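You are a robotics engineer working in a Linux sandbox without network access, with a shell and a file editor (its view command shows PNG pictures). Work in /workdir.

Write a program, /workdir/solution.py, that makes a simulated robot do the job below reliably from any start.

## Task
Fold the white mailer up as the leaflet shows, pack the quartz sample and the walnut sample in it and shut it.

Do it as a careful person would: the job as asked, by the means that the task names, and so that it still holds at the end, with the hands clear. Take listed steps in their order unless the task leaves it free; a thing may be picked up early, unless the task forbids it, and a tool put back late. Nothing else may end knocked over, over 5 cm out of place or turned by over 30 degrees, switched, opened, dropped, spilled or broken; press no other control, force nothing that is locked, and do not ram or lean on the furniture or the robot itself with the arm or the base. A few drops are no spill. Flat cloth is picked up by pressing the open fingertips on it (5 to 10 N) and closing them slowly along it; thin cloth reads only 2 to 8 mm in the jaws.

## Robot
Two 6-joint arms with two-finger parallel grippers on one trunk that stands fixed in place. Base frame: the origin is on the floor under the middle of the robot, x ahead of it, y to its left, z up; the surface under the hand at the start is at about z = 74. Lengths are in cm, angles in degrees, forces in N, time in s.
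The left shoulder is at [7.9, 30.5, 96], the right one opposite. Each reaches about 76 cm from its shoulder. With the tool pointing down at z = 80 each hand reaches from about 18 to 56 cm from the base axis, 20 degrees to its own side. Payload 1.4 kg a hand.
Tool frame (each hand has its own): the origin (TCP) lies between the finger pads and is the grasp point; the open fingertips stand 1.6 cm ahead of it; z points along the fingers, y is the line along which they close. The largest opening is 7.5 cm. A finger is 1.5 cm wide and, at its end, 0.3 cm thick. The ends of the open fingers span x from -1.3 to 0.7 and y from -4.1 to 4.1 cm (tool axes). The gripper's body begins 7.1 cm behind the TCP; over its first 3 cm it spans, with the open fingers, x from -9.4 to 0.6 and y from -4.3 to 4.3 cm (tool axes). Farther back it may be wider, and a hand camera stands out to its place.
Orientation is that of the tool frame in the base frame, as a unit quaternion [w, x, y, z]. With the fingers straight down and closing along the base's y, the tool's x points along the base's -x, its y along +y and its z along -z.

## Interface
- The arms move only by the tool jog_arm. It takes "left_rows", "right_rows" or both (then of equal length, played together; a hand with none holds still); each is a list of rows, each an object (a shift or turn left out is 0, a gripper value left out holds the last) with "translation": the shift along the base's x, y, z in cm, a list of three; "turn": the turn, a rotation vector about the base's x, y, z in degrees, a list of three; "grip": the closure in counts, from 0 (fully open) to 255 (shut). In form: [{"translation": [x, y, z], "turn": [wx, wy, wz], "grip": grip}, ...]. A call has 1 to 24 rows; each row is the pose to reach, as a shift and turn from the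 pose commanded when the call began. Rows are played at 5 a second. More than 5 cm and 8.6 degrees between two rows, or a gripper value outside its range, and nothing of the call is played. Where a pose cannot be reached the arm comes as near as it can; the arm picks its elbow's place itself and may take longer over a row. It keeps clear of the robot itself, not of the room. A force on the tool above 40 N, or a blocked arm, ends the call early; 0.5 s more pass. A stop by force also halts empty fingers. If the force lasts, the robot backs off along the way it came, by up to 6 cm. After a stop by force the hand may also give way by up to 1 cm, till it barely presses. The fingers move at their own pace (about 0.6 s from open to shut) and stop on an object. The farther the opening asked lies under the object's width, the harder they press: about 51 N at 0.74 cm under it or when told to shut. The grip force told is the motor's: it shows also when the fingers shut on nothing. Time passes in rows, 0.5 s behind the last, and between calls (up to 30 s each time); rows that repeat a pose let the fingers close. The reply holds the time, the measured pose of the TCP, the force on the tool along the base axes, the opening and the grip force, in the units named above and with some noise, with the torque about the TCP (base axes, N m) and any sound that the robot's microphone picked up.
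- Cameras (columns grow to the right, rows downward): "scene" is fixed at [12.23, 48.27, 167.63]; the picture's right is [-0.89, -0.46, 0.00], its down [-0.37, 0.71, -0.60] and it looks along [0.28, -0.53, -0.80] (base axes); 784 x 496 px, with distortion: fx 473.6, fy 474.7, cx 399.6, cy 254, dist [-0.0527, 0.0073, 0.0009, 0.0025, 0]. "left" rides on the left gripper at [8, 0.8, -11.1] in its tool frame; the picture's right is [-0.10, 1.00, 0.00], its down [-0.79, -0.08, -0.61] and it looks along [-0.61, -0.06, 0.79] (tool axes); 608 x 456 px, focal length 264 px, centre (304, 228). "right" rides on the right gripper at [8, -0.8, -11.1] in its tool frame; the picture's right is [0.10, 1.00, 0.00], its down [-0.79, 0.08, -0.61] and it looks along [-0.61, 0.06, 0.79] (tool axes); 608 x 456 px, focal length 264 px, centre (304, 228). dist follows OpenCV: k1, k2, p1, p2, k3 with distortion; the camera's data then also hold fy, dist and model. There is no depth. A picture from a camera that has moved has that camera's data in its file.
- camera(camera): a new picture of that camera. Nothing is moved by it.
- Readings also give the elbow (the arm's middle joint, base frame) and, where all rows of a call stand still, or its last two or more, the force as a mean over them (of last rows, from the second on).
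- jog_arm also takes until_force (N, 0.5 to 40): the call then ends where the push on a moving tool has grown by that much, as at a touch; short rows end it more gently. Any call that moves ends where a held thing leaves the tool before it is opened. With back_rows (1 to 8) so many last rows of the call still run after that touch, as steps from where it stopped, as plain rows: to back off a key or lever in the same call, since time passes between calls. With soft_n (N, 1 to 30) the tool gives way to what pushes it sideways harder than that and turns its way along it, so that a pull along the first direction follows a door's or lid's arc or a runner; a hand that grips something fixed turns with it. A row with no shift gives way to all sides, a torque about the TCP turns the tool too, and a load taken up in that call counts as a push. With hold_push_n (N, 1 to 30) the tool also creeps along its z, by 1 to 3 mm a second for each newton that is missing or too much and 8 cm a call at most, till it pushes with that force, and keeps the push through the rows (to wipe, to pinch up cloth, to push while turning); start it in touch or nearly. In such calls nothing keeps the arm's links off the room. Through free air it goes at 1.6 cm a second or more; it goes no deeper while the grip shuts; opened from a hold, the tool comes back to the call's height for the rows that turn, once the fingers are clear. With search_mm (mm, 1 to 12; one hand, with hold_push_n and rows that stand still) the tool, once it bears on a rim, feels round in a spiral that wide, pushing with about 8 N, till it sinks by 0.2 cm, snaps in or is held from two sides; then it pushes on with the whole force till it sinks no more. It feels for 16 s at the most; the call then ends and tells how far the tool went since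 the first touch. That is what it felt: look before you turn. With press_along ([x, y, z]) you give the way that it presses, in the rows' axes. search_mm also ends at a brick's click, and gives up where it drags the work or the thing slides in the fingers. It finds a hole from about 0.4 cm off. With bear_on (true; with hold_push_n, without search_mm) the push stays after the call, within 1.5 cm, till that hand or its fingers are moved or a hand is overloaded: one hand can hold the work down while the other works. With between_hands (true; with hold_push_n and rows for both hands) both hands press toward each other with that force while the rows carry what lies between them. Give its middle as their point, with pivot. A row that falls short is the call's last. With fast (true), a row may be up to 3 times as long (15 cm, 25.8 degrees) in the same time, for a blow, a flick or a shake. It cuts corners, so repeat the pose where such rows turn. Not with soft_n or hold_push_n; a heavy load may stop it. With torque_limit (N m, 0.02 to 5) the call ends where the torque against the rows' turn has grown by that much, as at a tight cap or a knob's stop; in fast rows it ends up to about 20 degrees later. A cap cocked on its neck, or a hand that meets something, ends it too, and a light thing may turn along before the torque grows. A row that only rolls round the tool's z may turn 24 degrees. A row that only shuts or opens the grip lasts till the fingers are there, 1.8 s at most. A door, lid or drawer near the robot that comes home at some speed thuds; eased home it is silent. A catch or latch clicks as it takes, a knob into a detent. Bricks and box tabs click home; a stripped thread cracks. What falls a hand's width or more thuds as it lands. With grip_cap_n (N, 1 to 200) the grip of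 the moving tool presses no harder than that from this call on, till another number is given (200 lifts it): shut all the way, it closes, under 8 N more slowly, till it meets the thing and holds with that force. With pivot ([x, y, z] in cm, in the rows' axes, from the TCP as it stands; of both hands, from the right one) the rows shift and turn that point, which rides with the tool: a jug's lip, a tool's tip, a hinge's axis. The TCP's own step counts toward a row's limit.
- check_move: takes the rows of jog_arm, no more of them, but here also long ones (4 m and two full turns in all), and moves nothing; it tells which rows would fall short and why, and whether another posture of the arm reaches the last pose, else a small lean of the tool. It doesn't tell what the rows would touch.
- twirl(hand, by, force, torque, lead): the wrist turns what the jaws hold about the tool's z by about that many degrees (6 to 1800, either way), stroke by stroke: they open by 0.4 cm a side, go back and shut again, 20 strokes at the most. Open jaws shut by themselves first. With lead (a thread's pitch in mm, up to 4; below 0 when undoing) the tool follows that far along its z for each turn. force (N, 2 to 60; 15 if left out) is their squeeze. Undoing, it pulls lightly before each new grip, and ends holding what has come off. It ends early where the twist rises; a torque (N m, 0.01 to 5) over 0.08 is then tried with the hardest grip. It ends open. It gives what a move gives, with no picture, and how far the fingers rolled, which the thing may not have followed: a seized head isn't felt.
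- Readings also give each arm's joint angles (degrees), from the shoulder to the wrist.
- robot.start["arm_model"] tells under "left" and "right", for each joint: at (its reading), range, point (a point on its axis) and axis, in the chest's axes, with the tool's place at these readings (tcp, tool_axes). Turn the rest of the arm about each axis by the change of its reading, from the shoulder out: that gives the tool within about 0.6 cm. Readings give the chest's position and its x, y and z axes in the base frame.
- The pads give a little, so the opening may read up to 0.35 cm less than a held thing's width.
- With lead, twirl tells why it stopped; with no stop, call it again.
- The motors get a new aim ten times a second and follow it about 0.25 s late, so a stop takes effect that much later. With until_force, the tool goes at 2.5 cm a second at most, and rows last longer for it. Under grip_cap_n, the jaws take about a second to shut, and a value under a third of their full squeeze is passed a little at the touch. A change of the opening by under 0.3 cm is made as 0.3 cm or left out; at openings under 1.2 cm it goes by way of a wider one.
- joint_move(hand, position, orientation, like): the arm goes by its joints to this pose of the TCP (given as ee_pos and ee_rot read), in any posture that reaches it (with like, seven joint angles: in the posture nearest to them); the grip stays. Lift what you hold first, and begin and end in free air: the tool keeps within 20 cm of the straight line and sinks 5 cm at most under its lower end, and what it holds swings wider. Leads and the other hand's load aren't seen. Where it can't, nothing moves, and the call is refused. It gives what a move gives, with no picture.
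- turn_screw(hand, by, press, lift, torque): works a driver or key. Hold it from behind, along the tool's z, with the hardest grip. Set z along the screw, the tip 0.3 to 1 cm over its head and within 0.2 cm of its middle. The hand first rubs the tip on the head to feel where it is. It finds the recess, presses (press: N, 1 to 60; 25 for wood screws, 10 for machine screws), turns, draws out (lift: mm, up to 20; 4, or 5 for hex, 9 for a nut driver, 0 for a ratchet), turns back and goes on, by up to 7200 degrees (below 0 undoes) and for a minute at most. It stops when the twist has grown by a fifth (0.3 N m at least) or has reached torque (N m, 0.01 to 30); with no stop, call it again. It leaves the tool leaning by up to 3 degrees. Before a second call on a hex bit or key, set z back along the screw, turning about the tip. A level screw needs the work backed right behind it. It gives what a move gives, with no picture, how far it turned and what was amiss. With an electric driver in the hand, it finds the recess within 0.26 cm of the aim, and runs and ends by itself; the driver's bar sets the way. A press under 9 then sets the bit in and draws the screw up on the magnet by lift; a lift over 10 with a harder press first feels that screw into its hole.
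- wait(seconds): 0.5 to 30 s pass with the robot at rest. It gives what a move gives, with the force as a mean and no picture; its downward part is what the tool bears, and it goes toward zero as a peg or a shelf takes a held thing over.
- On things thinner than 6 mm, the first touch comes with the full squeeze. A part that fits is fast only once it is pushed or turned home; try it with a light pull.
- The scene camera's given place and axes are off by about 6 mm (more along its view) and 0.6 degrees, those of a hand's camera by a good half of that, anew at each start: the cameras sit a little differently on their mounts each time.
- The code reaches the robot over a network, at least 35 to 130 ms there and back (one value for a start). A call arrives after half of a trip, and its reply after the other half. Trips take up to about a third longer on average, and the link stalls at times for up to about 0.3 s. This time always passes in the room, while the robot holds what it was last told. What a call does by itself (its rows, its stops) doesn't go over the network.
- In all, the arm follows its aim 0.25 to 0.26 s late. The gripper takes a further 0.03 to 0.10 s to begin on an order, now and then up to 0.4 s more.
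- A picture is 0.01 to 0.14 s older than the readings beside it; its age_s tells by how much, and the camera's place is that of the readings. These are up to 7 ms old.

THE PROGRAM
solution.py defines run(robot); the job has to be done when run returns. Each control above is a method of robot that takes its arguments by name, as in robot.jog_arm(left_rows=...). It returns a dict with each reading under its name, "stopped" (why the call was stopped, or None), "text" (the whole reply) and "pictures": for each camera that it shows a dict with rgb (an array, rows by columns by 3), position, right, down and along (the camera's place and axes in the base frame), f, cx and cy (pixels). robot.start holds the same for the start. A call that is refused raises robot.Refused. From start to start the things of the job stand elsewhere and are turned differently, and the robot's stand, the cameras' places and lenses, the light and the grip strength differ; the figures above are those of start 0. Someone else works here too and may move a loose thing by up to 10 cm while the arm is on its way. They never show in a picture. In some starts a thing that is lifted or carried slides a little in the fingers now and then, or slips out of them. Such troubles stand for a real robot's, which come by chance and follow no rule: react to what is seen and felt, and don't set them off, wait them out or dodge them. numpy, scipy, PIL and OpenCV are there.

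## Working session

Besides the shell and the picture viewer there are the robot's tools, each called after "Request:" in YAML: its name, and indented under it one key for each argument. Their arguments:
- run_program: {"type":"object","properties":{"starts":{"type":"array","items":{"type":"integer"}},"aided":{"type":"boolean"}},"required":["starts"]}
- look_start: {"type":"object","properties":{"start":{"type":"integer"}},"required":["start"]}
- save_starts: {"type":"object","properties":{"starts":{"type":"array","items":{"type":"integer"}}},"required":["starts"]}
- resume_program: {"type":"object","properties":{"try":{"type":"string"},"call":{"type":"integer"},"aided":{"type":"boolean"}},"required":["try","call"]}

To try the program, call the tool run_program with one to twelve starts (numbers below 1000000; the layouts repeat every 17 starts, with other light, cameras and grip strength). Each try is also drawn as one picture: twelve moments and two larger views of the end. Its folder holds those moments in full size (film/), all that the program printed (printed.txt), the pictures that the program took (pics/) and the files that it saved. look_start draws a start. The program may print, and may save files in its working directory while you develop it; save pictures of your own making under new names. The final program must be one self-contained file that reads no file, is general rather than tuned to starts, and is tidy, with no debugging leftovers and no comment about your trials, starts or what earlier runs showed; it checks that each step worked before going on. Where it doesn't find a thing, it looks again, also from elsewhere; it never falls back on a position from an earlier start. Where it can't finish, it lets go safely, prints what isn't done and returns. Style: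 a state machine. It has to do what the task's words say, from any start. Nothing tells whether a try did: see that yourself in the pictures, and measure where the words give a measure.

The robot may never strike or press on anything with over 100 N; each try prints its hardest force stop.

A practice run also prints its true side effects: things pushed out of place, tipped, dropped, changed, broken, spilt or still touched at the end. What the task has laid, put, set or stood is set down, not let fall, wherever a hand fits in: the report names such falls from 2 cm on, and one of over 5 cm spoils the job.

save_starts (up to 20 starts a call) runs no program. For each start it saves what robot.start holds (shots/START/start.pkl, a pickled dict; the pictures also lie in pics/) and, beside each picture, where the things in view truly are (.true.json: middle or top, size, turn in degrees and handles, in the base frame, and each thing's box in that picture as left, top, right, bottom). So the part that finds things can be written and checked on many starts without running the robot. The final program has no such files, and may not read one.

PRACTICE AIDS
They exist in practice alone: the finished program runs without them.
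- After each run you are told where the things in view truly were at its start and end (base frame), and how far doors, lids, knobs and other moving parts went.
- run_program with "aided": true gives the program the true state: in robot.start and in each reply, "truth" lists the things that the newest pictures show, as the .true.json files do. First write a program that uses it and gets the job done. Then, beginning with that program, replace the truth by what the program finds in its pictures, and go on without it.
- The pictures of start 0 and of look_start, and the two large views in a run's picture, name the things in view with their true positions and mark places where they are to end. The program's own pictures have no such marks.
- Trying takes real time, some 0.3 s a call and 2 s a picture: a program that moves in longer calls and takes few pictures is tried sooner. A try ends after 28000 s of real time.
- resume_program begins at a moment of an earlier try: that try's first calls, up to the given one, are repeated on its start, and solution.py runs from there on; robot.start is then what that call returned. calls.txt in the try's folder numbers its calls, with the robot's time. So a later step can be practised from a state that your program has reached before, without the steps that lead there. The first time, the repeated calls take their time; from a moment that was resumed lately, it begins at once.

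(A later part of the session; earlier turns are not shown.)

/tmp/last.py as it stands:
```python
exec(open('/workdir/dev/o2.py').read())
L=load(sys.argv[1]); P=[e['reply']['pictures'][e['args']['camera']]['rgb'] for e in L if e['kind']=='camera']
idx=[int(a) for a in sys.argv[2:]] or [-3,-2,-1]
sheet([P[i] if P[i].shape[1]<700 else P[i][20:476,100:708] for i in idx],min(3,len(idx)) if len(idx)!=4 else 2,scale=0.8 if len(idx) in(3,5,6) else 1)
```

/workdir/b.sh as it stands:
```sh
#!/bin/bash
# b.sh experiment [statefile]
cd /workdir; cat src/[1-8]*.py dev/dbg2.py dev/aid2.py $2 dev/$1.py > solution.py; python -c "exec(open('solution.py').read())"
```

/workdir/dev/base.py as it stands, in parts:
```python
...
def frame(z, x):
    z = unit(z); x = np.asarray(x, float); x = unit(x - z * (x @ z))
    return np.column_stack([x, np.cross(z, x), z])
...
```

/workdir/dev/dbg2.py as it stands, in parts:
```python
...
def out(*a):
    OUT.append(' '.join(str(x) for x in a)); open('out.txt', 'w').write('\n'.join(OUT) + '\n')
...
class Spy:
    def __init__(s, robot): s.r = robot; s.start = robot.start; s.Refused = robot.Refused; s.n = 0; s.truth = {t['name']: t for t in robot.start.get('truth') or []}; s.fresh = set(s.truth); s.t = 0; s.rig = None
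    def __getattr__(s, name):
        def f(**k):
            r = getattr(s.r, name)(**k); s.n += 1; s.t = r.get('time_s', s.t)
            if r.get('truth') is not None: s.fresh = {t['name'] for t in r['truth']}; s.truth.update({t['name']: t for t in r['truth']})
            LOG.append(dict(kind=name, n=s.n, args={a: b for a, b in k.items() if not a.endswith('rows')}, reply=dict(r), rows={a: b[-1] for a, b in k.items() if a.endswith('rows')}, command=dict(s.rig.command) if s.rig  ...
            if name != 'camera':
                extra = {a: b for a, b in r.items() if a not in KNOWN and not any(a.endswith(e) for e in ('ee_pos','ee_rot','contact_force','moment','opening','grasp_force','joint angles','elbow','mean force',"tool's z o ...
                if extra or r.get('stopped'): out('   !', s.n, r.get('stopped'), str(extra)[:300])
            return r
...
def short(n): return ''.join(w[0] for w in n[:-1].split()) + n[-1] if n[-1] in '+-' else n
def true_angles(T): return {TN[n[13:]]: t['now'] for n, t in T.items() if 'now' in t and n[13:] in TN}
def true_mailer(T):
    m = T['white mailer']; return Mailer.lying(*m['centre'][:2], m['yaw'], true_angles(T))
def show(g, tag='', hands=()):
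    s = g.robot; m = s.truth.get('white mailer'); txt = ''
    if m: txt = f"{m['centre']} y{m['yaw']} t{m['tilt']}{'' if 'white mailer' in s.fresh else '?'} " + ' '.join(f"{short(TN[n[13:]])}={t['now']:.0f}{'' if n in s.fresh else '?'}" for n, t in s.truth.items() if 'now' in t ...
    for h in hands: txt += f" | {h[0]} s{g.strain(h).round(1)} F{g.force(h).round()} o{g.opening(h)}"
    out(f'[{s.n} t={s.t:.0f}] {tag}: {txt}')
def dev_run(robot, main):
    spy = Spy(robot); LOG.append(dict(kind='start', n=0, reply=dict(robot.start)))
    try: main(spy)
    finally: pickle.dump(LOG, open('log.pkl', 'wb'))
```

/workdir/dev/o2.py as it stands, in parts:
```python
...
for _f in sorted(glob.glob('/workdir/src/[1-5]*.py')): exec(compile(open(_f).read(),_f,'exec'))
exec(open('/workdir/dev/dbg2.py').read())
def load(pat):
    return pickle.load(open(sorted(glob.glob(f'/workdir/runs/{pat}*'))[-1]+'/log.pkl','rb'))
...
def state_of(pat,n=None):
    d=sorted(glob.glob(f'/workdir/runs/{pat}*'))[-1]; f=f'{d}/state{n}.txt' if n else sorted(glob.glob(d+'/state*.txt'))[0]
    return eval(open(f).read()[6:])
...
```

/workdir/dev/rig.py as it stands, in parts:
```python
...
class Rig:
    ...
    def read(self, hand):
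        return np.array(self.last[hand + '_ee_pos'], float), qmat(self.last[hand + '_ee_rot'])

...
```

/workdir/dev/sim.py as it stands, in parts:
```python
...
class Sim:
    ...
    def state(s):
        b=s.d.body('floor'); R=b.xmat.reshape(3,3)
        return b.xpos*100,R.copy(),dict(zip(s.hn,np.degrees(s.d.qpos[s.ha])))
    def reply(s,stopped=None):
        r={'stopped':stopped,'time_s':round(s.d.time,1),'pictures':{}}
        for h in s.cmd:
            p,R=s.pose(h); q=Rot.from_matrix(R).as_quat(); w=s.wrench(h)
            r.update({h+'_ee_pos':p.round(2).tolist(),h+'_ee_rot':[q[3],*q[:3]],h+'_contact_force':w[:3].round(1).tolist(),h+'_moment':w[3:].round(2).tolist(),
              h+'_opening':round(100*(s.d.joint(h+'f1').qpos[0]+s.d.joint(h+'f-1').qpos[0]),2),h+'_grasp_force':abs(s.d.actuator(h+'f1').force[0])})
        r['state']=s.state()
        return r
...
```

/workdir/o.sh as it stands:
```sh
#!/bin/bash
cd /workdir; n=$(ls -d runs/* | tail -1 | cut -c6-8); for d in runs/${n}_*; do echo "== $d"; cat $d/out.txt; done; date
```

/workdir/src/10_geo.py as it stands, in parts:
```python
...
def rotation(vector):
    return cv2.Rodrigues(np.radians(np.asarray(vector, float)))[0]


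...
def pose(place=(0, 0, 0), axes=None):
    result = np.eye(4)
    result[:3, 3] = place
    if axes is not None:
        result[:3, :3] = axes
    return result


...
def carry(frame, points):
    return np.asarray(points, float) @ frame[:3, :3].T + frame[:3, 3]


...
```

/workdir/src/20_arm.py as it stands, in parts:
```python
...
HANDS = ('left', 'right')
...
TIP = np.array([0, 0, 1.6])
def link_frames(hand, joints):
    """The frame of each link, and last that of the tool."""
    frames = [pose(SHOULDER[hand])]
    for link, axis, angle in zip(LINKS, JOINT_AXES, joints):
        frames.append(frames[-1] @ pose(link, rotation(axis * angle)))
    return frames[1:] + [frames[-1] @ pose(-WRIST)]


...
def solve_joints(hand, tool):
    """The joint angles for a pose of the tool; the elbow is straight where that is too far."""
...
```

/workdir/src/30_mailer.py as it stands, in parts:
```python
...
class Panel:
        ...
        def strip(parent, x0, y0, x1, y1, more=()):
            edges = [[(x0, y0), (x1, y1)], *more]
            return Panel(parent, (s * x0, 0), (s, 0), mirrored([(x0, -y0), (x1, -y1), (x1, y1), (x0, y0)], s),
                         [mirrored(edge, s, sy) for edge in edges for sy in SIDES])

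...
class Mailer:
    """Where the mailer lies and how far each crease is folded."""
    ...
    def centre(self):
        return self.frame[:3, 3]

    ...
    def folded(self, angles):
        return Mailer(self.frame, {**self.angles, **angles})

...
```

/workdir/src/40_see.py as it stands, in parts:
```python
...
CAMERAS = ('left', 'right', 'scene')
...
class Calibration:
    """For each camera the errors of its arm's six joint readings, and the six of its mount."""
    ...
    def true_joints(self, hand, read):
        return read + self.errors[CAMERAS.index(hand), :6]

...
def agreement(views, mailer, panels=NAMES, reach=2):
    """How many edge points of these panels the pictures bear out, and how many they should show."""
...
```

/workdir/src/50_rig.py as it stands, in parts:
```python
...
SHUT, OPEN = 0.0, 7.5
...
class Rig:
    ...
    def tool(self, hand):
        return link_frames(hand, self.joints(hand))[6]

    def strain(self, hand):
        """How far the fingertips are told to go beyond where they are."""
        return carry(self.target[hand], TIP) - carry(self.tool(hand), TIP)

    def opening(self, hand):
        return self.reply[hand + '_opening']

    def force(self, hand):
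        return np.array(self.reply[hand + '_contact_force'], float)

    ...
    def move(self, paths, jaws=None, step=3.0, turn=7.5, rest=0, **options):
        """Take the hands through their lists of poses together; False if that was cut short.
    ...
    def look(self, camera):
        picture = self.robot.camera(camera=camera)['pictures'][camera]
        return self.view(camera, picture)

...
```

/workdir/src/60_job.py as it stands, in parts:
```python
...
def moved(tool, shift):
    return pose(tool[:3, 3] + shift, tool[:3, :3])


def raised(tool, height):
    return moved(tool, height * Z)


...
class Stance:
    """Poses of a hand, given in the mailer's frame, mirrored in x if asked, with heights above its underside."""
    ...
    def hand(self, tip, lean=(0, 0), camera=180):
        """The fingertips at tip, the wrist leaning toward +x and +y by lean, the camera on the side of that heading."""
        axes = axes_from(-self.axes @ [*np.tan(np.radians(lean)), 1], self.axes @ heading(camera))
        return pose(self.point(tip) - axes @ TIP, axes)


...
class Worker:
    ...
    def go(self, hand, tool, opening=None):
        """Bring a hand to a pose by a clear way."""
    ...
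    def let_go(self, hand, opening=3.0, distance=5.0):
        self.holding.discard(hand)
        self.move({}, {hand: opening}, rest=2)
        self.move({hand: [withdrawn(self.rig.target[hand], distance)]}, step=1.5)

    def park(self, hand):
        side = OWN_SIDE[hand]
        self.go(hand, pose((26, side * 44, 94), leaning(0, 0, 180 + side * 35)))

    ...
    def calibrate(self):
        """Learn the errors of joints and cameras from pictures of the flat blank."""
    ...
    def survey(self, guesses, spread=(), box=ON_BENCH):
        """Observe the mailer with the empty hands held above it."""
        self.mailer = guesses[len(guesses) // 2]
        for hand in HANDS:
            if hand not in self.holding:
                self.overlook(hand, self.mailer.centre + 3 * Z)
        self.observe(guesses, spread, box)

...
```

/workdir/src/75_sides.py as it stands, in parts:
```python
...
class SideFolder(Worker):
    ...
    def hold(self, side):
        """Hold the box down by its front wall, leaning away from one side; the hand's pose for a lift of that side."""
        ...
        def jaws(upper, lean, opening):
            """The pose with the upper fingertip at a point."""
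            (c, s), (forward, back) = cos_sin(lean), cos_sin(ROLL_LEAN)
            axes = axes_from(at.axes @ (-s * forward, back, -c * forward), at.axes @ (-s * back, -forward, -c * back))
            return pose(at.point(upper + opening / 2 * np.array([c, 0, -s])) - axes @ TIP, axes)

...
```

View /workdir/pics/a.png

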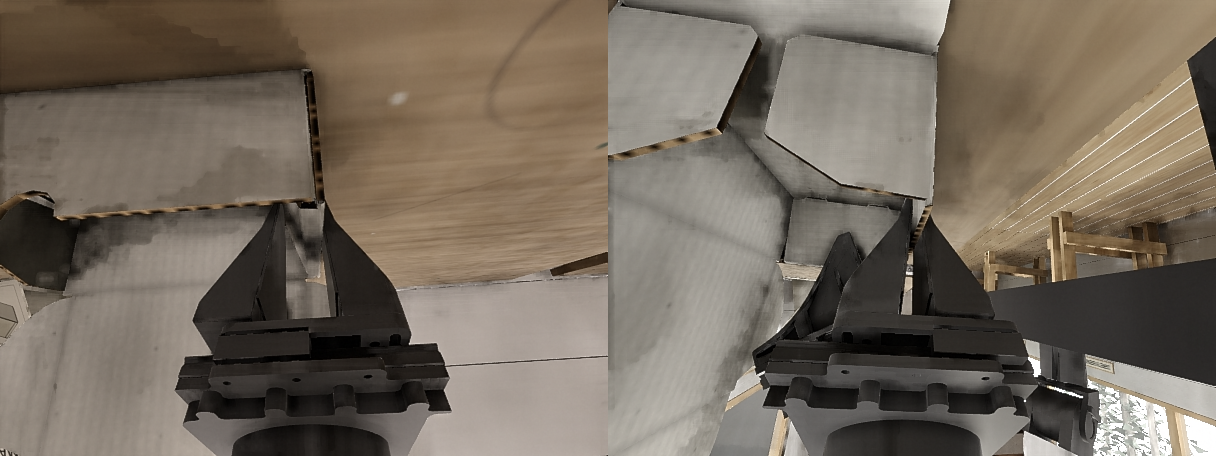

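```bash
cd /workdir; python - <<'E'
import re
s=open('dev/dbg2.py').read()
s=s.replace("command=dict(s.rig.command) if s.rig else None))","before=before))")
s=s.replace("            r = getattr(s.r, name)(**k);","            before = s.job.snapshot() if s.job else None\n            r = getattr(s.r, name)(**k);")
s=s.replace("s.t = 0; s.rig = None","s.t = 0; s.rig = None; s.job = None")
open('dev/dbg2.py','w').write(s)
E
cat > dev/aid2.py <<'E'
EDGES={48.6:22.7,41.5:18.2,53.5:18,43.6:23.5,48.4:32,39.0:23,40.3:23.5,42.5:23,45.5:28,46.0:27,31.3:18.3,38.2:19,38.3:25,44.4:27.5,39.6:18.5,44.5:21.3,49.9:23.5}
class Aid:
    def trace(s, tag, hands=HANDS):
        if tag == 'seen':
            m = s.mailer; out(f"      seen {m.centre.round(1)} y{m.yaw:.1f} " + ' '.join(f'{short(n)}={a:.0f}' for n, a in m.angles.items() if abs(a) > 1.5), ['%d/%d' % agreement([v], m) for v in s.views]); hands = ()
        show(s.rig, tag, hands)
    def begin(s):
        robot = s.rig.robot; robot.job = s
        for h in HANDS: s.park(h)
        s.rig.look('scene'); T = robot.truth; s.mailer = true_mailer(T)
        s.edge = EDGES[min(EDGES, key=lambda k: abs(k - s.mailer.centre[0]))]
        s.fixtures = [(pose((78, -45, 89)), np.array([(21,30,0),(-21,30,0),(-21,-30,0),(21,-30,0)], float), 30)]
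        s.see_samples(); s.calibrate(); out(s.rig.calibration.errors[:2].round(1))
    def see_samples(s):
        T = s.rig.robot.truth
        for n in ('quartz', 'walnut'): t = T[n + ' sample']; s.samples[n] = pose(t['centre'], rotation(Z * t['yaw']))
    def snapshot(s):
        if s.mailer is None: return None
        return dict(errors=s.rig.calibration.errors.round(3).tolist(), frame=s.mailer.frame.round(5).tolist(), angles={k: round(float(a), 1) for k, a in s.mailer.angles.items()}, edge=s.edge, command={h: c.round(5).tolist() for h, c in s.rig.command.items()}, target={h: c.round(5).tolist() for h, c in s.rig.target.items()}, holding=list(s.holding), jaws={h: float(j) for h, j in s.rig.jaws.items()}, samples={k: f.round(4).tolist() for k, f in s.samples.items()})
    def save(s):
        out('SAVE', s.rig.robot.n); open(f'state{s.rig.robot.n}.txt', 'w').write('STATE=' + repr(s.snapshot()) + '\n')
    def restore(s):
        s.rig.robot.job = s; s.rig.calibration = Calibration(np.array(STATE['errors'])); s.mailer = Mailer(np.array(STATE['frame']), STATE['angles']); s.edge = STATE['edge']; s.holding.update(STATE.get('holding', ()))
        s.rig.command = {h: np.array(c) for h, c in STATE['command'].items()}; s.rig.target = {h: np.array(c) for h, c in STATE['target'].items()}; s.rig.jaws = STATE['jaws']; s.samples = {k: np.array(f) for k, f in STATE['samples'].items()}
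        s.fixtures = [(pose((78, -45, 89)), np.array([(21,30,0),(-21,30,0),(-21,-30,0),(21,-30,0)], float), 30)]
    def peek(s, tag, cameras=('left', 'right')):
        for c in cameras: s.rig.robot.camera(camera=c)
        s.trace(tag)
def run(robot):
    def guarded(spy):
        try: main(spy)
        except Exception as e:
            import traceback; out('FAIL', repr(e), [f'{t.name}:{t.lineno}' for t in traceback.extract_tb(e.__traceback__)][2:])
        for c in CAMERAS: spy.camera(camera=c)
    dev_run(robot, guarded)
E
cat > dev/mkstate.py <<'E'
# mkstate.py RUN n : the program's state after its call n -> /tmp/state.txt; prints the try's call number
exec(open('/workdir/dev/o2.py').read())
L=load(sys.argv[1]); n=int(sys.argv[2]); e=[e for e in L if e['n']==n+1][0]
open('/tmp/state.txt','w').write('STATE='+repr(e['before'])+'\n')
d=sorted(glob.glob(f'/workdir/runs/{sys.argv[1]}*'))[-1]; total=len(open(d+'/calls.txt').read().strip().split('\n'))
print(d.split('/')[-1],'call',total-L[-1]['n']+n)
E
python - <<'E'
exec(open('/workdir/dev/o2.py').read())
L=load('034'); S=state_of('034',51); e=[e for e in L if e['n']==75][0]; cal=Calibration(np.array(S['errors']))
S['command']={h:c.tolist() for h,c in e['command'].items()}
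S['target']={h:link_frames(h,cal.true_joints(h,solve_joints(h,c)))[6].tolist() for h,c in e['command'].items()}
S['jaws']={'left':0.0,'right':0.0}; S['holding']=['right']
open('/tmp/state.txt','w').write('STATE='+repr(S)+'\n')
E
cat > dev/c9.py <<'E'
class Exp(SideFolder, WallFolder, Dragger, Packer): pass
def main(robot):
    J = type('J', (Aid, Exp), {})(robot); J.restore(); rig = J.rig; h = 'left'
    t0 = rig.target[h]; out(carry(t0, TIP), carry(rig.tool(h), TIP))
    J.move({h: [moved(t0, -rig.strain(h))]}, {h: 3.2}, rest=2); t0 = moved(rig.target[h], 0.0 * Y); J.peek('opened', ['right'])
    low = raised(t0, 75.1 - carry(t0, TIP)[2])
    J.move({h: [moved(low, -0.2 * Y)]}, {h: 3.6}, step=0.5, rest=1); J.trace('low')
    for w in (2.6, 2.0, 1.4, 0):
        J.move({h: [moved(low, (3.2 - max(w, 1)) / 2 * Y)]}, {h: w}, rest=3); J.trace(f'w {w} {rig.reply[h + "_grasp_force"]}')
    J.peek('pinched')
    J.move({h: [raised(rig.target[h], 0.8)]}, rest=3); J.peek('lifted')
    J.let_go(h, 4.0, 9); J.peek('let go')
E
./b.sh c9 /tmp/state.txt
```

```text
(no output)
```

Request:
resume_program:
  try: "034_start16"
  call: 302
  aided: true

```text
start 16: the program ran to its end; ended at 682 s after 20 calls; force stops 0; side effects: sample mailer front is still touched; picture: runs/036_start16/film.png
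truly, at the start (base frame, cm): white mailer middle [49.9, -3.8, 74.1], turned 6.0 degrees; quartz sample middle [33.2, 24.8, 74.9], turned -59.0 degrees; white mailer inside top [49.9, -3.4, 74.3], turned 6.0 degrees; walnut sample middle [42.0, -31.1, 74.9], turned 116.0 degrees; white mailer tuck flap middle [47.1, 21.8, 74.1], turned to -0.0 degrees (shut 90.0, open 0.0); white mailer left lid wing middle [37.0, 12.4, 74.1], turned to 0.0 degrees (shut 90.0, open 0.0); white mailer lid middle [48.0, 13.6, 74.1], turned to -0.0 degrees (shut 90.0, open 0.0)
truly, at the end (base frame, cm): white mailer middle [38.4, 5.0, 74.3], turned -90.0 degrees; quartz sample middle [32.6, 50.1, 74.9], turned 0.0 degrees; white mailer inside top [38.8, 5.0, 74.4], turned -90.0 degrees; walnut sample middle [33.4, -49.3, 74.9], turned 180.0 degrees; white mailer front wall middle [32.6, 4.9, 77.4], turned to 87.2 degrees (shut 90.0, open 0.0); white mailer right front ear middle [35.1, -4.7, 77.3], turned to 87.8 degrees (shut 90.0, open 0.0); white mailer left wall top middle [38.3, 14.4, 80.8], turned to 69.5 degrees (shut 90.0, open 0.0); white mailer left front ear middle [35.0, 14.4, 77.5], turned to 89.5 degrees (shut 90.0, open 0.0); white mailer left inner wall middle [38.3, 14.1, 77.8], turned to 109.1 degrees (shut 90.0, open 0.0); white mailer left outer wall middle [38.3, 14.8, 77.5], turned to 89.8 degrees (shut 90.0, open 0.0); white mailer right back ear middle [41.8, -4.7, 77.3], turned to 86.8 degrees (shut 90.0, open 0.0); white mailer left back ear middle [41.7, 14.5, 77.5], turned to 89.5 degrees (shut 90.0, open 0.0); white mailer left lid wing middle [44.8, 15.9, 86.1], turned to 0.4 degrees (shut 90.0, open 0.0); white mailer right outer wall middle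 [38.4, -8.0, 74.2], turned to 0.8 degrees (shut 90.0, open 0.0); white mailer back wall middle [44.2, 5.0, 77.4], turned to 86.1 degrees (shut 90.0, open 0.0); white mailer right wall top middle [38.4, -11.5, 74.2], turned to 1.0 degrees (shut 90.0, open 0.0)
truly, parts that move: white mailer tuck flap turns from 90 (shut) to 0 (open) degrees: -0 at the start, -0 to -0 on the way, -0 at the end; white mailer left lid wing turns from 90 (shut) to 0 (open) degrees: 0 at the start, 0 to 0.4 on the way, 0.4 at the end; white mailer lid turns from 90 (shut) to 0 (open) degrees: -0 at the start, -0.3 to -0 on the way, -0.3 at the end; white mailer left inner wall turns from 90 (shut) to 0 (open) degrees: 64 at the start, 52.3 to 109.1 on the way, 109.1 at the end; white mailer left wall top turns from 90 (shut) to 0 (open) degrees: 96.1 at the start, 69.5 to 97.5 on the way, 69.5 at the end; white mailer left outer wall turns from 90 (shut) to 0 (open) degrees: 90.4 at the start, 88.6 to 90.4 on the way, 89.8 at the end; white mailer left front ear turns from 90 (shut) to 0 (open) degrees: 90.5 at the start, 89.4 to 90.5 on the way, 89.5 at the end; white mailer front wall turns from 90 (shut) to 0 (open) degrees: 87.5 at the start, 87.2 to 87.5 on the way, 87.2 at the end
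```

```bash
cd /workdir; ./o.sh
```

```text
== runs/036_start16
[37.4 12.9 76.8] [38.1 13.4 77.2]
[2 t=669] opened: [38.3, 4.6, 74.2] y-90.0 t0 i-=52 r-=94 o-=89 fe-=89 front=88 be-=89 fe+=88 be+=87 back=86 | l s[-0.1 0.1 -0.1] F[-3 1 1] o3.23 | r s[-0.4 -0.5 -0.7] F[-0 -5 12] o0.23
[3 t=671] low: [38.3, 4.6, 74.1] y-90.0 t0 i-=56 r-=98 o-=89 fe-=89 front=88 be-=89 fe+=88 be+=87 back=86 | l s[-0.2 0.2 -0.2] F[-1 -0 1] o3.63 | r s[-0.4 -0.5 -0.7] F[-0 -5 12] o0.23
[4 t=672] w 2.6 8.3: [38.3, 4.6, 74.1] y-90.0 t0 i-=69 r-=94 o-=89 fe-=89 front=88 be-=89 fe+=88 be+=87 back=86 | l s[-0.3 0.2 -0.2] F[1 0 1] o2.61 | r s[-0.4 -0.5 -0.7] F[-0 -5 12] o0.23
   ! 5 stopped in row 3 (left hand): the held thing left the tool; the commanded pose is now the measured one {'stopped in row 3 (left hand)': 'the held thing left the tool; the commanded pose is now the measured one'}
[6 t=674] w 2.0 0.0: [38.4, 4.6, 74.1] y-90.0 t0 i-=109 r-=70 o-=90 fe-=90 front=88 be-=90 fe+=88 be+=87 back=86 | l s[-0.1 -0 -0] F[-1 1 1] o2.01 | r s[-0.4 -0.5 -0.8] F[0 -2 2] o0.23
[7 t=676] w 1.4 0.1: [38.4, 4.6, 74.1] y-90.0 t0 i-=109 r-=70 o-=90 fe-=90 front=88 be-=90 fe+=88 be+=87 back=86 | l s[0.1 -0.1 0] F[2 -0 -1] o1.39 | r s[-0.4 -0.5 -0.8] F[1 -1 2] o0.23
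[8 t=677] w 0 59.9: [38.4, 4.7, 74.2] y-90.0 t0 i-=108 r-=72 o-=90 fe-=90 front=87 be-=90 fe+=88 be+=87 back=86 | l s[0.1 0 0] F[-1 -0 -0] o0.82 | r s[-0.4 -0.5 -0.8] F[0 -0 2] o0.23
[10 t=677] pinched: [38.4, 4.7, 74.2] y-90.0 t0 i-=108 r-=72 o-=90 fe-=90 front=87 be-=90 fe+=88 be+=87 back=86 | l s[0.1 0 0] F[-1 -0 -0] o0.82 | r s[-0.4 -0.5 -0.8] F[0 -0 2] o0.23
[13 t=679] lifted: [38.3, 5.4, 74.5] y-89.0 t2 i-=108 r-=72 o-=90 fe-=90 front=87 be-=90 fe+=88 be+=87 back=86 | l s[0.3 -0.4 0.2] F[1 -1 -6] o0.82 | r s[-0.4 -1 -1] F[0 -1 2] o0.23
[17 t=682] let go: [38.4, 5.0, 74.3] y-90.0 t1 i-=109 r-=70 o-=90 fe-=90 front=87 be-=90 fe+=88 be+=87 back=86 | l s[0.1 0.1 0.1] F[1 0 -2] o4.03 | r s[-0.5 -0.7 -0.9] F[-0 -1 -1] o0.23
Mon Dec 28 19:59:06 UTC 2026
```

```bash
cd /workdir; python - <<'E'
exec(open('/workdir/dev/o2.py').read())
L=load('036')
for e in L:
    if e['n'] in (5,6,8): print(e['n'],[k for k in e['reply']]); print(e['reply']['text'][:900]); print()
print([ (e['n']) for e in L if 'click' in (e['reply'].get('text') or '') or 'sound' in (e['reply'].get('text') or '')])
E
python /tmp/last.py 036 2 -5 -4 -1
```

```text
5 ['stopped', 'text', 'time_s', 'left_ee_pos', 'left_ee_rot', 'left_contact_force', 'left_mean force', 'left_moment', 'left_opening', 'left_grasp_force', 'left_joint angles', 'left_elbow', 'right_ee_pos', 'right_ee_rot', 'right_contact_force', 'right_mean force', 'right_moment', 'right_opening', 'right_grasp_force', 'right_joint angles', 'right_elbow', "left joints allow a turn about the tool's z of", 'chest position', 'chest axes', 'stopped in row 3 (left hand)', 'truth', 'pictures']
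time_s: 673.5
left_ee_pos: [37.83, 13.77, 76.89]
left_ee_rot: [0.259, -0.038, 0.965, 0.009]
left_contact_force: [-0.7, -0.3, -0.1]
left_mean force: [0.01, 0.89, 2.72]
left_moment: [0.04, 0.01, -0.03]
left_opening: 2.01
left_grasp_force: 0.2
left_joint angles: [31.2, 24.9, 0.0, 130.4, -0.4, 106.8, 31.9]
left_elbow: [17.21, 23.18, 119.91]
right_ee_pos: [32.12, 1.34, 79.38]
right_ee_rot: [0.236, -0.667, 0.671, 0.222]
right_contact_force: [0.8, -1.2, 1.7]
right_mean force: [-1.61, -4.71, 13.05]
right_moment: [0.06, -0.02, -0.07]
right_opening: 0.23
right_grasp_force: 59.8
right_joint angles: [43.6, 27.4, 0.0, 121.1, 2.5, 64.5, -39.4]
right_elbow: [16.2, -20.2, 119.39]
left joints allow a turn about the tool's z of: [70.0, -80.0]
chest position: [0.0, -0.0, 95.99]
chest axes: [[1.0, 0.0, 0.0], [0.0, 1.0, 0.0], [0.0, 0.0, 1.0]]
stopped in row 3 (left hand): the held thing left the tool; the co

6 ['stopped', 'text', 'time_s', 'left_ee_pos', 'left_ee_rot', 'left_contact_force', 'left_moment', 'left_opening', 'left_grasp_force', 'left_joint angles', 'left_elbow', 'right_ee_pos', 'right_ee_rot', 'right_contact_force', 'right_moment', 'right_opening', 'right_grasp_force', 'right_joint angles', 'right_elbow', "left joints allow a turn about the tool's z of", 'chest position', 'chest axes', 'truth', 'pictures']
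time_s: 674.5
left_ee_pos: [37.73, 13.71, 76.81]
left_ee_rot: [0.255, -0.039, 0.966, 0.006]
left_contact_force: [-1.2, 0.8, 1.2]
left_moment: [0.04, 0.01, 0.02]
left_opening: 2.01
left_grasp_force: 0.0
left_joint angles: [31.1, 24.9, 0.0, 130.5, -0.4, 106.3, 32.0]
left_elbow: [17.21, 23.18, 119.91]
right_ee_pos: [32.12, 1.34, 79.38]
right_ee_rot: [0.236, -0.667, 0.671, 0.222]
right_contact_force: [0.3, -1.6, 2.3]
right_moment: [0.03, 0.05, -0.06]
right_opening: 0.23
right_grasp_force: 59.8
right_joint angles: [43.7, 27.4, 0.0, 121.1, 2.5, 64.5, -39.4]
right_elbow: [16.2, -20.2, 119.39]
left joints allow a turn about the tool's z of: [70.0, -80.0]
chest position: [0.0, -0.0, 95.99]
chest axes: [[1.0, 0.0, 0.0], [0.0, 1.0, 0.0], [0.0, 0.0, 1.0]]

8 ['stopped', 'text', 'time_s', 'left_ee_pos', 'left_ee_rot', 'left_contact_force', 'left_mean force', 'left_moment', 'left_opening', 'left_grasp_force', 'left_joint angles', 'left_elbow', 'right_ee_pos', 'right_ee_rot', 'right_contact_force', 'right_mean force', 'right_moment', 'right_opening', 'right_grasp_force', 'right_joint angles', 'right_elbow', "left joints allow a turn about the tool's z of", 'chest position', 'chest axes', 'truth', 'pictures']
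time_s: 677.2
left_ee_pos: [37.61, 14.13, 76.75]
left_ee_rot: [0.251, -0.037, 0.967, 0.007]
left_contact_force: [-0.6, -0.1, -0.3]
left_mean force: [-1.02, -0.83, 0.0]
left_moment: [0.06, -0.04, -0.02]
left_opening: 0.82
left_grasp_force: 59.9
left_joint angles: [30.4, 24.8, 0.0, 130.8, -0.3, 105.8, 31.4]
left_elbow: [17.29, 23.4, 120.01]
right_ee_pos: [32.14, 1.38, 79.4]
right_ee_rot: [0.237, -0.668, 0.669, 0.222]
right_contact_force: [0.5, -0.5, 1.6]
right_mean force: [0.14, -0.22, 1.35]
right_moment: [-0.07, 0.03, 0.04]
right_opening: 0.23
right_grasp_force: 60.1
right_joint angles: [43.7, 27.4, 0.0, 121.1, 2.4, 64.5, -39.5]
right_elbow: [16.2, -20.2, 119.39]
left joints allow a turn about the tool's z of: [80.0, -90.0]
chest position: [0.0, -0.0, 95.99]
chest axes: [[1.0, 0.0, 0.0], [0.0, 1.0, 0.0], [0.0, 0.0, 1.0]]

[]
```

View /workdir/pics/a.png

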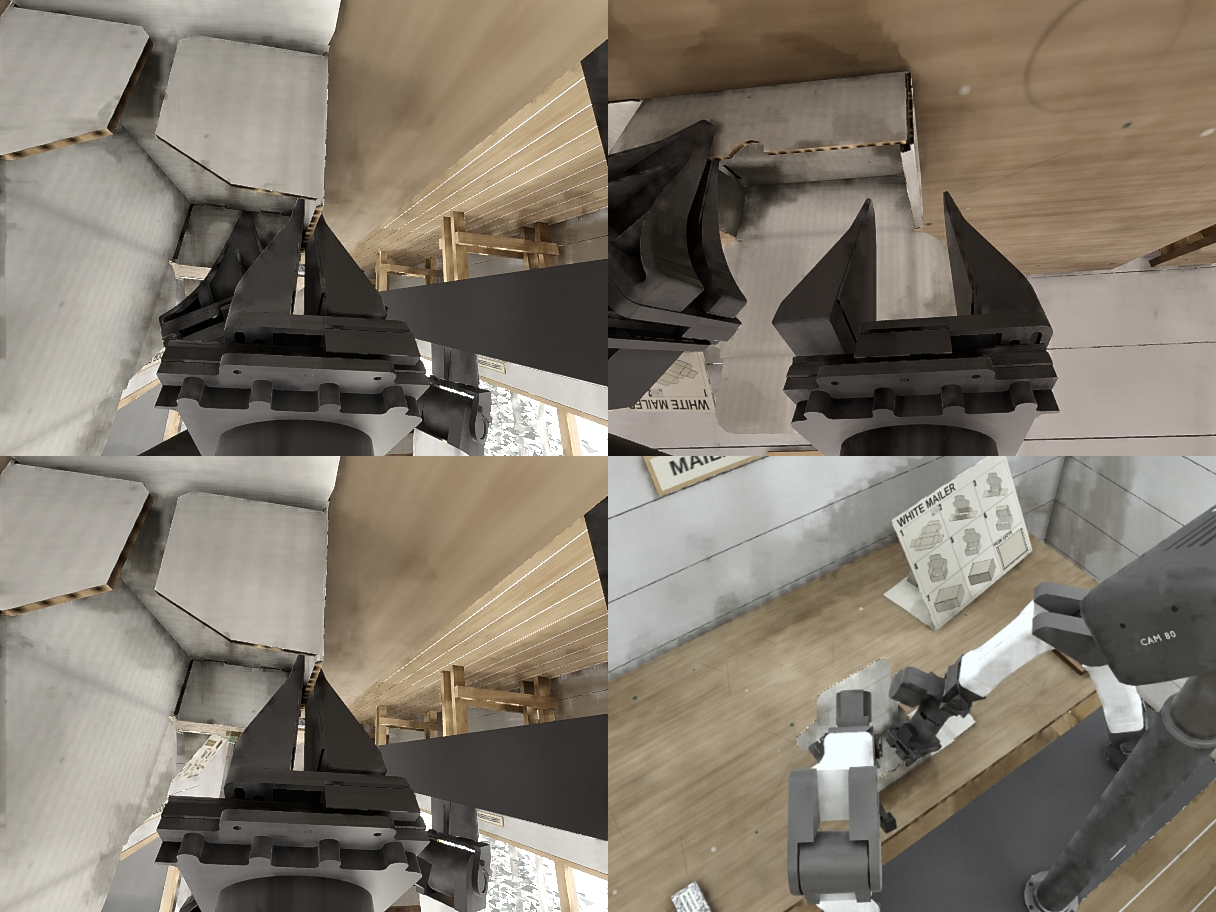

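```bash
cd /workdir; python dev/mkstate.py 036 17; cat > dev/c9.py <<'E'
class Exp(SideFolder, WallFolder, Dragger, Packer): pass
def main(robot):
    J = type('J', (Aid, Exp), {})(robot); J.restore(); rig = J.rig; h = 'left'
    J.move({'right': [moved(rig.target['right'], -rig.strain('right'))]}); J.let_go('right')
    J.survey([J.mailer.folded({'outer-': 90, 'rim-': 70, 'inner-': 109}).moved(pose((-0.5, 0.7, 0)))], ['rim-', 'inner-'])
    at = Stance(J.mailer, -1)
    p = lambda z: at.hand((9.2, 0, z), (0, -20), 0)
    J.go(h, p(9), SHUT)
    for z in (7.0, 6.6, 6.3, 6.0, 5.7, 5.4, 5.1):
        J.move({h: [p(z)]}, rest=2); J.trace(f'z {z}', [h])
    J.move({h: [p(9)]}); J.trace('up', [h])
    J.survey([J.mailer], ['rim-', 'inner-'])
E
./b.sh c9 /tmp/state.txt
```

```text
036_start16 call 319
```

Request:
resume_program:
  try: "036_start16"
  call: 319
  aided: true

```text
start 16: the program ran to its end; ended at 708 s after 25 calls; force stops 0; side effects: none; picture: runs/037_start16/film.png
truly, at the start (base frame, cm): white mailer middle [49.9, -3.8, 74.1], turned 6.0 degrees; quartz sample middle [33.2, 24.8, 74.9], turned -59.0 degrees; white mailer inside top [49.9, -3.4, 74.3], turned 6.0 degrees; walnut sample middle [42.0, -31.1, 74.9], turned 116.0 degrees; white mailer tuck flap middle [47.1, 21.8, 74.1], turned to -0.0 degrees (shut 90.0, open 0.0); white mailer left lid wing middle [37.0, 12.4, 74.1], turned to 0.0 degrees (shut 90.0, open 0.0); white mailer lid middle [48.0, 13.6, 74.1], turned to -0.0 degrees (shut 90.0, open 0.0)
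truly, at the end (base frame, cm): white mailer middle [38.7, 5.8, 74.1], turned -89.0 degrees; quartz sample middle [32.6, 50.1, 74.9], turned 0.0 degrees; white mailer inside top [39.1, 5.8, 74.3], turned -89.0 degrees; walnut sample middle [33.4, -49.3, 74.9], turned 180.0 degrees; white mailer right lid wing middle [45.1, -5.2, 86.0], turned to 1.2 degrees (shut 90.0, open 0.0); white mailer tuck flap middle [45.6, 5.8, 94.2], turned to 0.1 degrees (shut 90.0, open 0.0); white mailer left lid wing middle [45.0, 16.9, 86.0], turned to 0.4 degrees (shut 90.0, open 0.0); white mailer lid middle [45.1, 5.8, 85.9], turned to 0.0 degrees (shut 90.0, open 0.0); white mailer left wall top middle [38.6, 15.3, 80.6], turned to 69.7 degrees (shut 90.0, open 0.0); white mailer right front ear middle [35.3, -3.8, 77.4], turned to 87.8 degrees (shut 90.0, open 0.0); white mailer right back ear middle [42.1, -3.8, 77.3], turned to 86.7 degrees (shut 90.0, open 0.0); white mailer left inner wall middle [38.6, 14.9, 77.6], turned to 108.7 degrees (shut 90.0, open 0.0); white mailer left outer wall middle [38.6, 15.6, 77.3], turned to 89.8 degrees (shut 90.0, open 0.0); white mailer left front ear middle [35.1, 15.3, 77.4], turned to 89.5 degrees (shut 90.0, open 0.0); white mailer left back ear middle [41.9, 15.3, 77.3], turned to 89.5 degrees (shut 90.0, open 0.0); white mailer right outer wall middle [38.8, -7.2, 74.2], turned to 0.2 degrees (shut 90.0, open 0.0)
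truly, parts that move: white mailer tuck flap turns from 90 (shut) to 0 (open) degrees: -0 at the start, -0 to 0.1 on the way, 0.1 at the end; white mailer left lid wing turns from 90 (shut) to 0 (open) degrees: 0 at the start, 0 to 0.4 on the way, 0.4 at the end; white mailer lid turns from 90 (shut) to 0 (open) degrees: -0 at the start, -0.3 to -0 on the way, 0 at the end; white mailer left inner wall turns from 90 (shut) to 0 (open) degrees: 64 at the start, 52.3 to 109.1 on the way, 108.7 at the end; white mailer left wall top turns from 90 (shut) to 0 (open) degrees: 96.1 at the start, 69.5 to 97.5 on the way, 69.7 at the end; white mailer left outer wall turns from 90 (shut) to 0 (open) degrees: 90.4 at the start, 88.6 to 90.4 on the way, 89.8 at the end; white mailer left front ear turns from 90 (shut) to 0 (open) degrees: 90.5 at the start, 89.4 to 90.5 on the way, 89.5 at the end; white mailer front wall turns from 90 (shut) to 0 (open) degrees: 87.5 at the start, 84.7 to 87.5 on the way, 84.7 at the end
```

```bash
cd /workdir; ./o.sh
```

```text
== runs/037_start16
      seen [38.2 5.1 74.2] y-89.6 front=85 back=74 fe+=87 be+=85 fe-=87 be-=89 o-=90 r-=63 i-=109 ['67/130', '66/114', '87/144']
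[8 t=693] seen: [38.4, 5.2, 74.1] y-90.0 t0 front=85? fe+=88 r-=70 fe-=90 i-=109 o-=90 be+=87 be-=90 back=86?
[10 t=696] z 7.0: [38.4, 5.2, 74.1] y-90.0 t0 front=85 fe+=88 r-=70 fe-=90 i-=109 o-=90 be+=87? be-=90 back=86 | l s[0.1 0.1 0] F[0 0 1] o0.0
[11 t=698] z 6.6: [38.4, 5.2, 74.1] y-90.0 t0 front=85 fe+=88 r-=70 fe-=90 i-=109 o-=90 be+=87? be-=90 back=86 | l s[0.1 0 -0.2] F[-1 -0 5] o0.0
[12 t=699] z 6.3: [38.4, 5.2, 74.1] y-90.0 t0 front=85 fe+=88 r-=70 fe-=90 i-=109 o-=90 be+=87? be-=90 back=86 | l s[0 -0.1 -0.4] F[-3 -0 9] o0.0
[13 t=700] z 6.0: [38.5, 5.2, 74.2] y-90.0 t0 front=85 fe+=88 r-=70 fe-=90 i-=109 o-=90 be+=87? be-=90 back=86 | l s[0 -0.1 -0.6] F[-5 -1 15] o0.0
[14 t=701] z 5.7: [38.5, 5.3, 74.8] y-90.0 t4 front=85 fe+=88 r-=70 fe-=90 i-=108 o-=90 be+=87? be-=90 back=86 | l s[0 -0.5 -0.9] F[-7 -2 18] o0.0
[15 t=702] z 5.4: [38.5, 5.6, 76.6] y-90.0 t15 front=85 fe+=88 r-=70 fe-=90 i-=108 o-=90 be+=87 be-=90 back=86 | l s[0 -1.7 -1] F[-6 2 18] o0.0
[16 t=704] z 5.1: [38.5, 6.1, 78.0] y-90.0 t23 front=85 fe+=88? r-=70 fe-=90 i-=108 o-=90 be+=87? be-=90 back=86 | l s[0.1 -2.4 -1.1] F[-4 5 15] o0.0
[17 t=704] up: [38.7, 5.8, 74.1] y-89.0 t0 front=85 fe+=88 r-=70 fe-=90 i-=109 o-=90 be+=87? be-=90 back=86 | l s[-0.1 -0.2 0.1] F[1 0 -2] o0.0
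      seen [38.4 5.6 74.2] y-89.5 front=85 back=74 fe+=87 be+=85 fe-=87 be-=89 o-=90 r-=62 i-=109 ['66/155', '55/104', '79/145']
[22 t=708] seen: [38.7, 5.8, 74.1] y-89.0 t0 front=85? fe+=88 r-=70 fe-=90 i-=109 o-=90 be+=87 be-=90 back=86?
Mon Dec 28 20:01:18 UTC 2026
```

```bash
cd /workdir; python dev/mkstate.py 036 17; cat > dev/c9.py <<'E'
class Exp(SideFolder, WallFolder, Dragger, Packer): pass
def main(robot):
    J = type('J', (Aid, Exp), {})(robot); J.restore(); rig = J.rig; h = 'left'
    J.move({'right': [moved(rig.target['right'], -rig.strain('right'))]}); J.let_go('right')
    J.survey([J.mailer.folded({'outer-': 90, 'rim-': 70, 'inner-': 109, 'back': 86}).moved(pose((-0.5, 0.7, 0)))], [])
    J.hold(-1); J.peek('held', ['right'])
    at = Stance(J.mailer, -1)
    p = lambda x, z: at.hand((x, 0, z), (0, -28), -90)
    def fine(tag):
        a = true_angles(robot.truth); out(tag, [a.get(k) for k in ('outer-', 'rim-', 'inner-')], rig.opening(h), rig.reply[h + '_grasp_force'], rig.force(h), rig.strain(h).round(2))
    J.go(h, p(9.5, 9), 3.0); J.move({h: [p(9.5, 1.1)]}, step=1.2, rest=1); fine('around')
    for cap in (4, 8, 16, 30):
        J.move({}, {h: SHUT}, rest=8, grip_cap_n=cap); fine(f'cap {cap}')
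        J.move({h: [p(9.5, 0.8), p(9.5, 1.1)] * 2}, rest=1); fine('wiggled')
    J.move({}, {h: 3.0}, rest=3, grip_cap_n=200); fine('open')
    for x in (10.5, 11.2, 11.8):
        J.move({h: [p(x, 2.0)]}, rest=1); fine(f'x {x}')
        J.move({h: [p(x, 1.0)]}, rest=1); fine('down')
        J.move({h: [p(9.5, 1.0), p(9.5, 2.0)]})
    J.peek('end')
E
./b.sh c9 /tmp/state.txt
```

```text
036_start16 call 319
```

Request:
resume_program:
  try: "036_start16"
  call: 319
  aided: true

```text
start 16: the program ran to its end; ended at 740 s after 44 calls; force stops 0; side effects: sample mailer front is still touched; sample mailer left side is still touched; sample mailer left inner is still touched; picture: runs/038_start16/film.png
truly, at the start (base frame, cm): white mailer middle [49.9, -3.8, 74.1], turned 6.0 degrees; quartz sample middle [33.2, 24.8, 74.9], turned -59.0 degrees; white mailer inside top [49.9, -3.4, 74.3], turned 6.0 degrees; walnut sample middle [42.0, -31.1, 74.9], turned 116.0 degrees; white mailer tuck flap middle [47.1, 21.8, 74.1], turned to -0.0 degrees (shut 90.0, open 0.0); white mailer left lid wing middle [37.0, 12.4, 74.1], turned to 0.0 degrees (shut 90.0, open 0.0); white mailer lid middle [48.0, 13.6, 74.1], turned to -0.0 degrees (shut 90.0, open 0.0)
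truly, at the end (base frame, cm): white mailer middle [39.0, 6.3, 74.4], turned -89.0 degrees; quartz sample middle [32.6, 50.1, 74.9], turned 0.0 degrees; white mailer inside top [39.4, 6.3, 74.6], turned -89.0 degrees; walnut sample middle [33.4, -49.3, 74.9], turned 180.0 degrees; white mailer left inner wall middle [38.8, 14.5, 78.0], turned to 86.2 degrees (shut 90.0, open 0.0); white mailer left outer wall middle [38.8, 16.2, 77.6], turned to 88.5 degrees (shut 90.0, open 0.0); white mailer left front ear middle [35.7, 15.7, 77.3], turned to 89.4 degrees (shut 90.0, open 0.0); white mailer left wall top middle [38.6, 15.9, 80.8], turned to 73.6 degrees (shut 90.0, open 0.0); white mailer front wall middle [33.3, 6.2, 77.3], turned to 90.4 degrees (shut 90.0, open 0.0); white mailer left back ear middle [42.2, 15.8, 77.8], turned to 89.4 degrees (shut 90.0, open 0.0); white mailer right front ear middle [35.9, -3.4, 77.3], turned to 87.8 degrees (shut 90.0, open 0.0); white mailer right back ear middle [42.4, -3.3, 77.8], turned to 86.7 degrees (shut 90.0, open 0.0); white mailer back wall middle [44.8, 6.3, 77.8], turned to 84.4 degrees (shut 90.0, open 0.0); white mailer right outer wall middle [39.2, -6.7, 74.4], turned to 0.6 degrees (shut 90.0, open 0.0); white mailer left lid wing middle [45.2, 17.3, 86.5], turned to 0.4 degrees (shut 90.0, open 0.0); white mailer lid middle [45.3, 6.3, 86.4], turned to -0.0 degrees (shut 90.0, open 0.0)
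truly, parts that move: white mailer tuck flap turns from 90 (shut) to 0 (open) degrees: -0 at the start, -0 to 0.1 on the way, 0.1 at the end; white mailer left lid wing turns from 90 (shut) to 0 (open) degrees: 0 at the start, 0 to 0.4 on the way, 0.4 at the end; white mailer lid turns from 90 (shut) to 0 (open) degrees: -0 at the start, -0.2 to -0 on the way, -0 at the end; white mailer front wall turns from 90 (shut) to 0 (open) degrees: 87.2 at the start, 84.7 to 90.5 on the way, 90.4 at the end; white mailer right front ear turns from 90 (shut) to 0 (open) degrees: 87.8 at the start, 87.8 to 87.8 on the way, 87.8 at the end; white mailer left wall top turns from 90 (shut) to 0 (open) degrees: 69.5 at the start, 69.1 to 76.1 on the way, 73.6 at the end; white mailer left front ear turns from 90 (shut) to 0 (open) degrees: 89.5 at the start, 89.4 to 90 on the way, 89.4 at the end; white mailer left inner wall turns from 90 (shut) to 0 (open) degrees: 109.1 at the start, 85.5 to 110.9 on the way, 86.2 at the end
```

```bash
cd /workdir; ./o.sh
```

```text
== runs/038_start16
      seen [38.2 5.1 74.2] y-89.5 front=85 back=86 fe+=87 be+=85 fe-=87 be-=89 o-=89 r-=70 i-=109 ['87/114', '93/106', '107/146']
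[8 t=693] seen: [38.4, 5.2, 74.1] y-90.0 t0 front=85? fe+=88 r-=70 fe-=90 i-=109 o-=90 be+=87 be-=90 back=86?
[19 t=707] held: [38.8, 5.8, 74.1] y-89.0 t0 front=88 fe+=88 r-=70 fe-=90 i-=109 o-=90 be+=87 be-=90? back=86 | l s[-0.1 -0.1 -0.1] F[-2 2 1] o4.03 | r s[-0.2 -0.5 -1.2] F[-3 -5 17] o0.26
around [89.8, 69.6, 108.3] 3.04 0.1 [0.3 -0.2 1.8] [0 0.05 -0.13]
cap 4 [90.3, 73.2, 97.7] 1.85 3.6 [0.2 1 2.1] [0.05 -0.29 -0.03]
wiggled [90.3, 73.0, 97.9] 1.85 4.3 [-2.9 2.1 2.7] [0.05 -0.29 0.06]
cap 8 [90.4, 69.9, 104.1] 1.52 4.8 [-1.5 3.7 2.5] [0.05 -0.4 0.05]
wiggled [90.4, 69.8, 104.3] 1.52 5.1 [-0.2 1.5 2.6] [-0.01 -0.44 0.09]
cap 16 [90.4, 69.1, 110.9] 0.92 15.5 [-2 3 2.9] [-0.02 -0.71 0.13]
wiggled [90.3, 69.2, 110.8] 0.92 14.7 [2.8 0.8 -0.4] [-0.02 -0.71 0.1]
cap 30 [90.3, 69.1, 110.9] 0.86 39.7 [2.1 1.8 -0.7] [-0.01 -0.7 0.09]
wiggled [90.4, 69.1, 110.9] 0.86 39.9 [0.2 4.3 -0.8] [-0.03 -0.67 0.08]
open [88.6, 69.8, 92.9] 2.97 0.8 [0.1 0 -1.1] [-0.01 -0.04 0.07]
x 10.5 [88.5, 69.8, 90.8] 2.97 0.3 [1 -1 -1.2] [-0.21 0.48 -0.09]
down [88.7, 73.3, 90.1] 2.97 0.4 [1.2 -0.5 1.7] [-0.17 0.49 -0.26]
x 11.2 [89.1, 74.2, 94.9] 2.97 0.0 [0.1 -0.6 -2] [0.02 0.42 0.03]
down [89.1, 76.1, 94.1] 2.97 0.3 [-0.4 -1.7 1.1] [-0.02 0.41 -0.22]
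x 11.8 [89.2, 75.2, 96.0] 3.0 0.6 [1.7 -3.3 -1.4] [-0.05 0.54 -0]
down [89.2, 75.0, 96.2] 2.97 0.9 [-1.2 -0.4 1.8] [-0.21 0.65 -0.17]
[41 t=740] end: [39.0, 6.3, 74.4] y-89.0 t3 front=90 fe+=88 r-=74 fe-=89 i-=86 o-=88 be+=87 be-=89 back=84 | l s[0.2 -0.3 0.2] F[1 0 -2] o2.97 | r s[-0.4 -1 -1.3] F[-2 -2 11] o0.26
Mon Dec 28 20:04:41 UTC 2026
```

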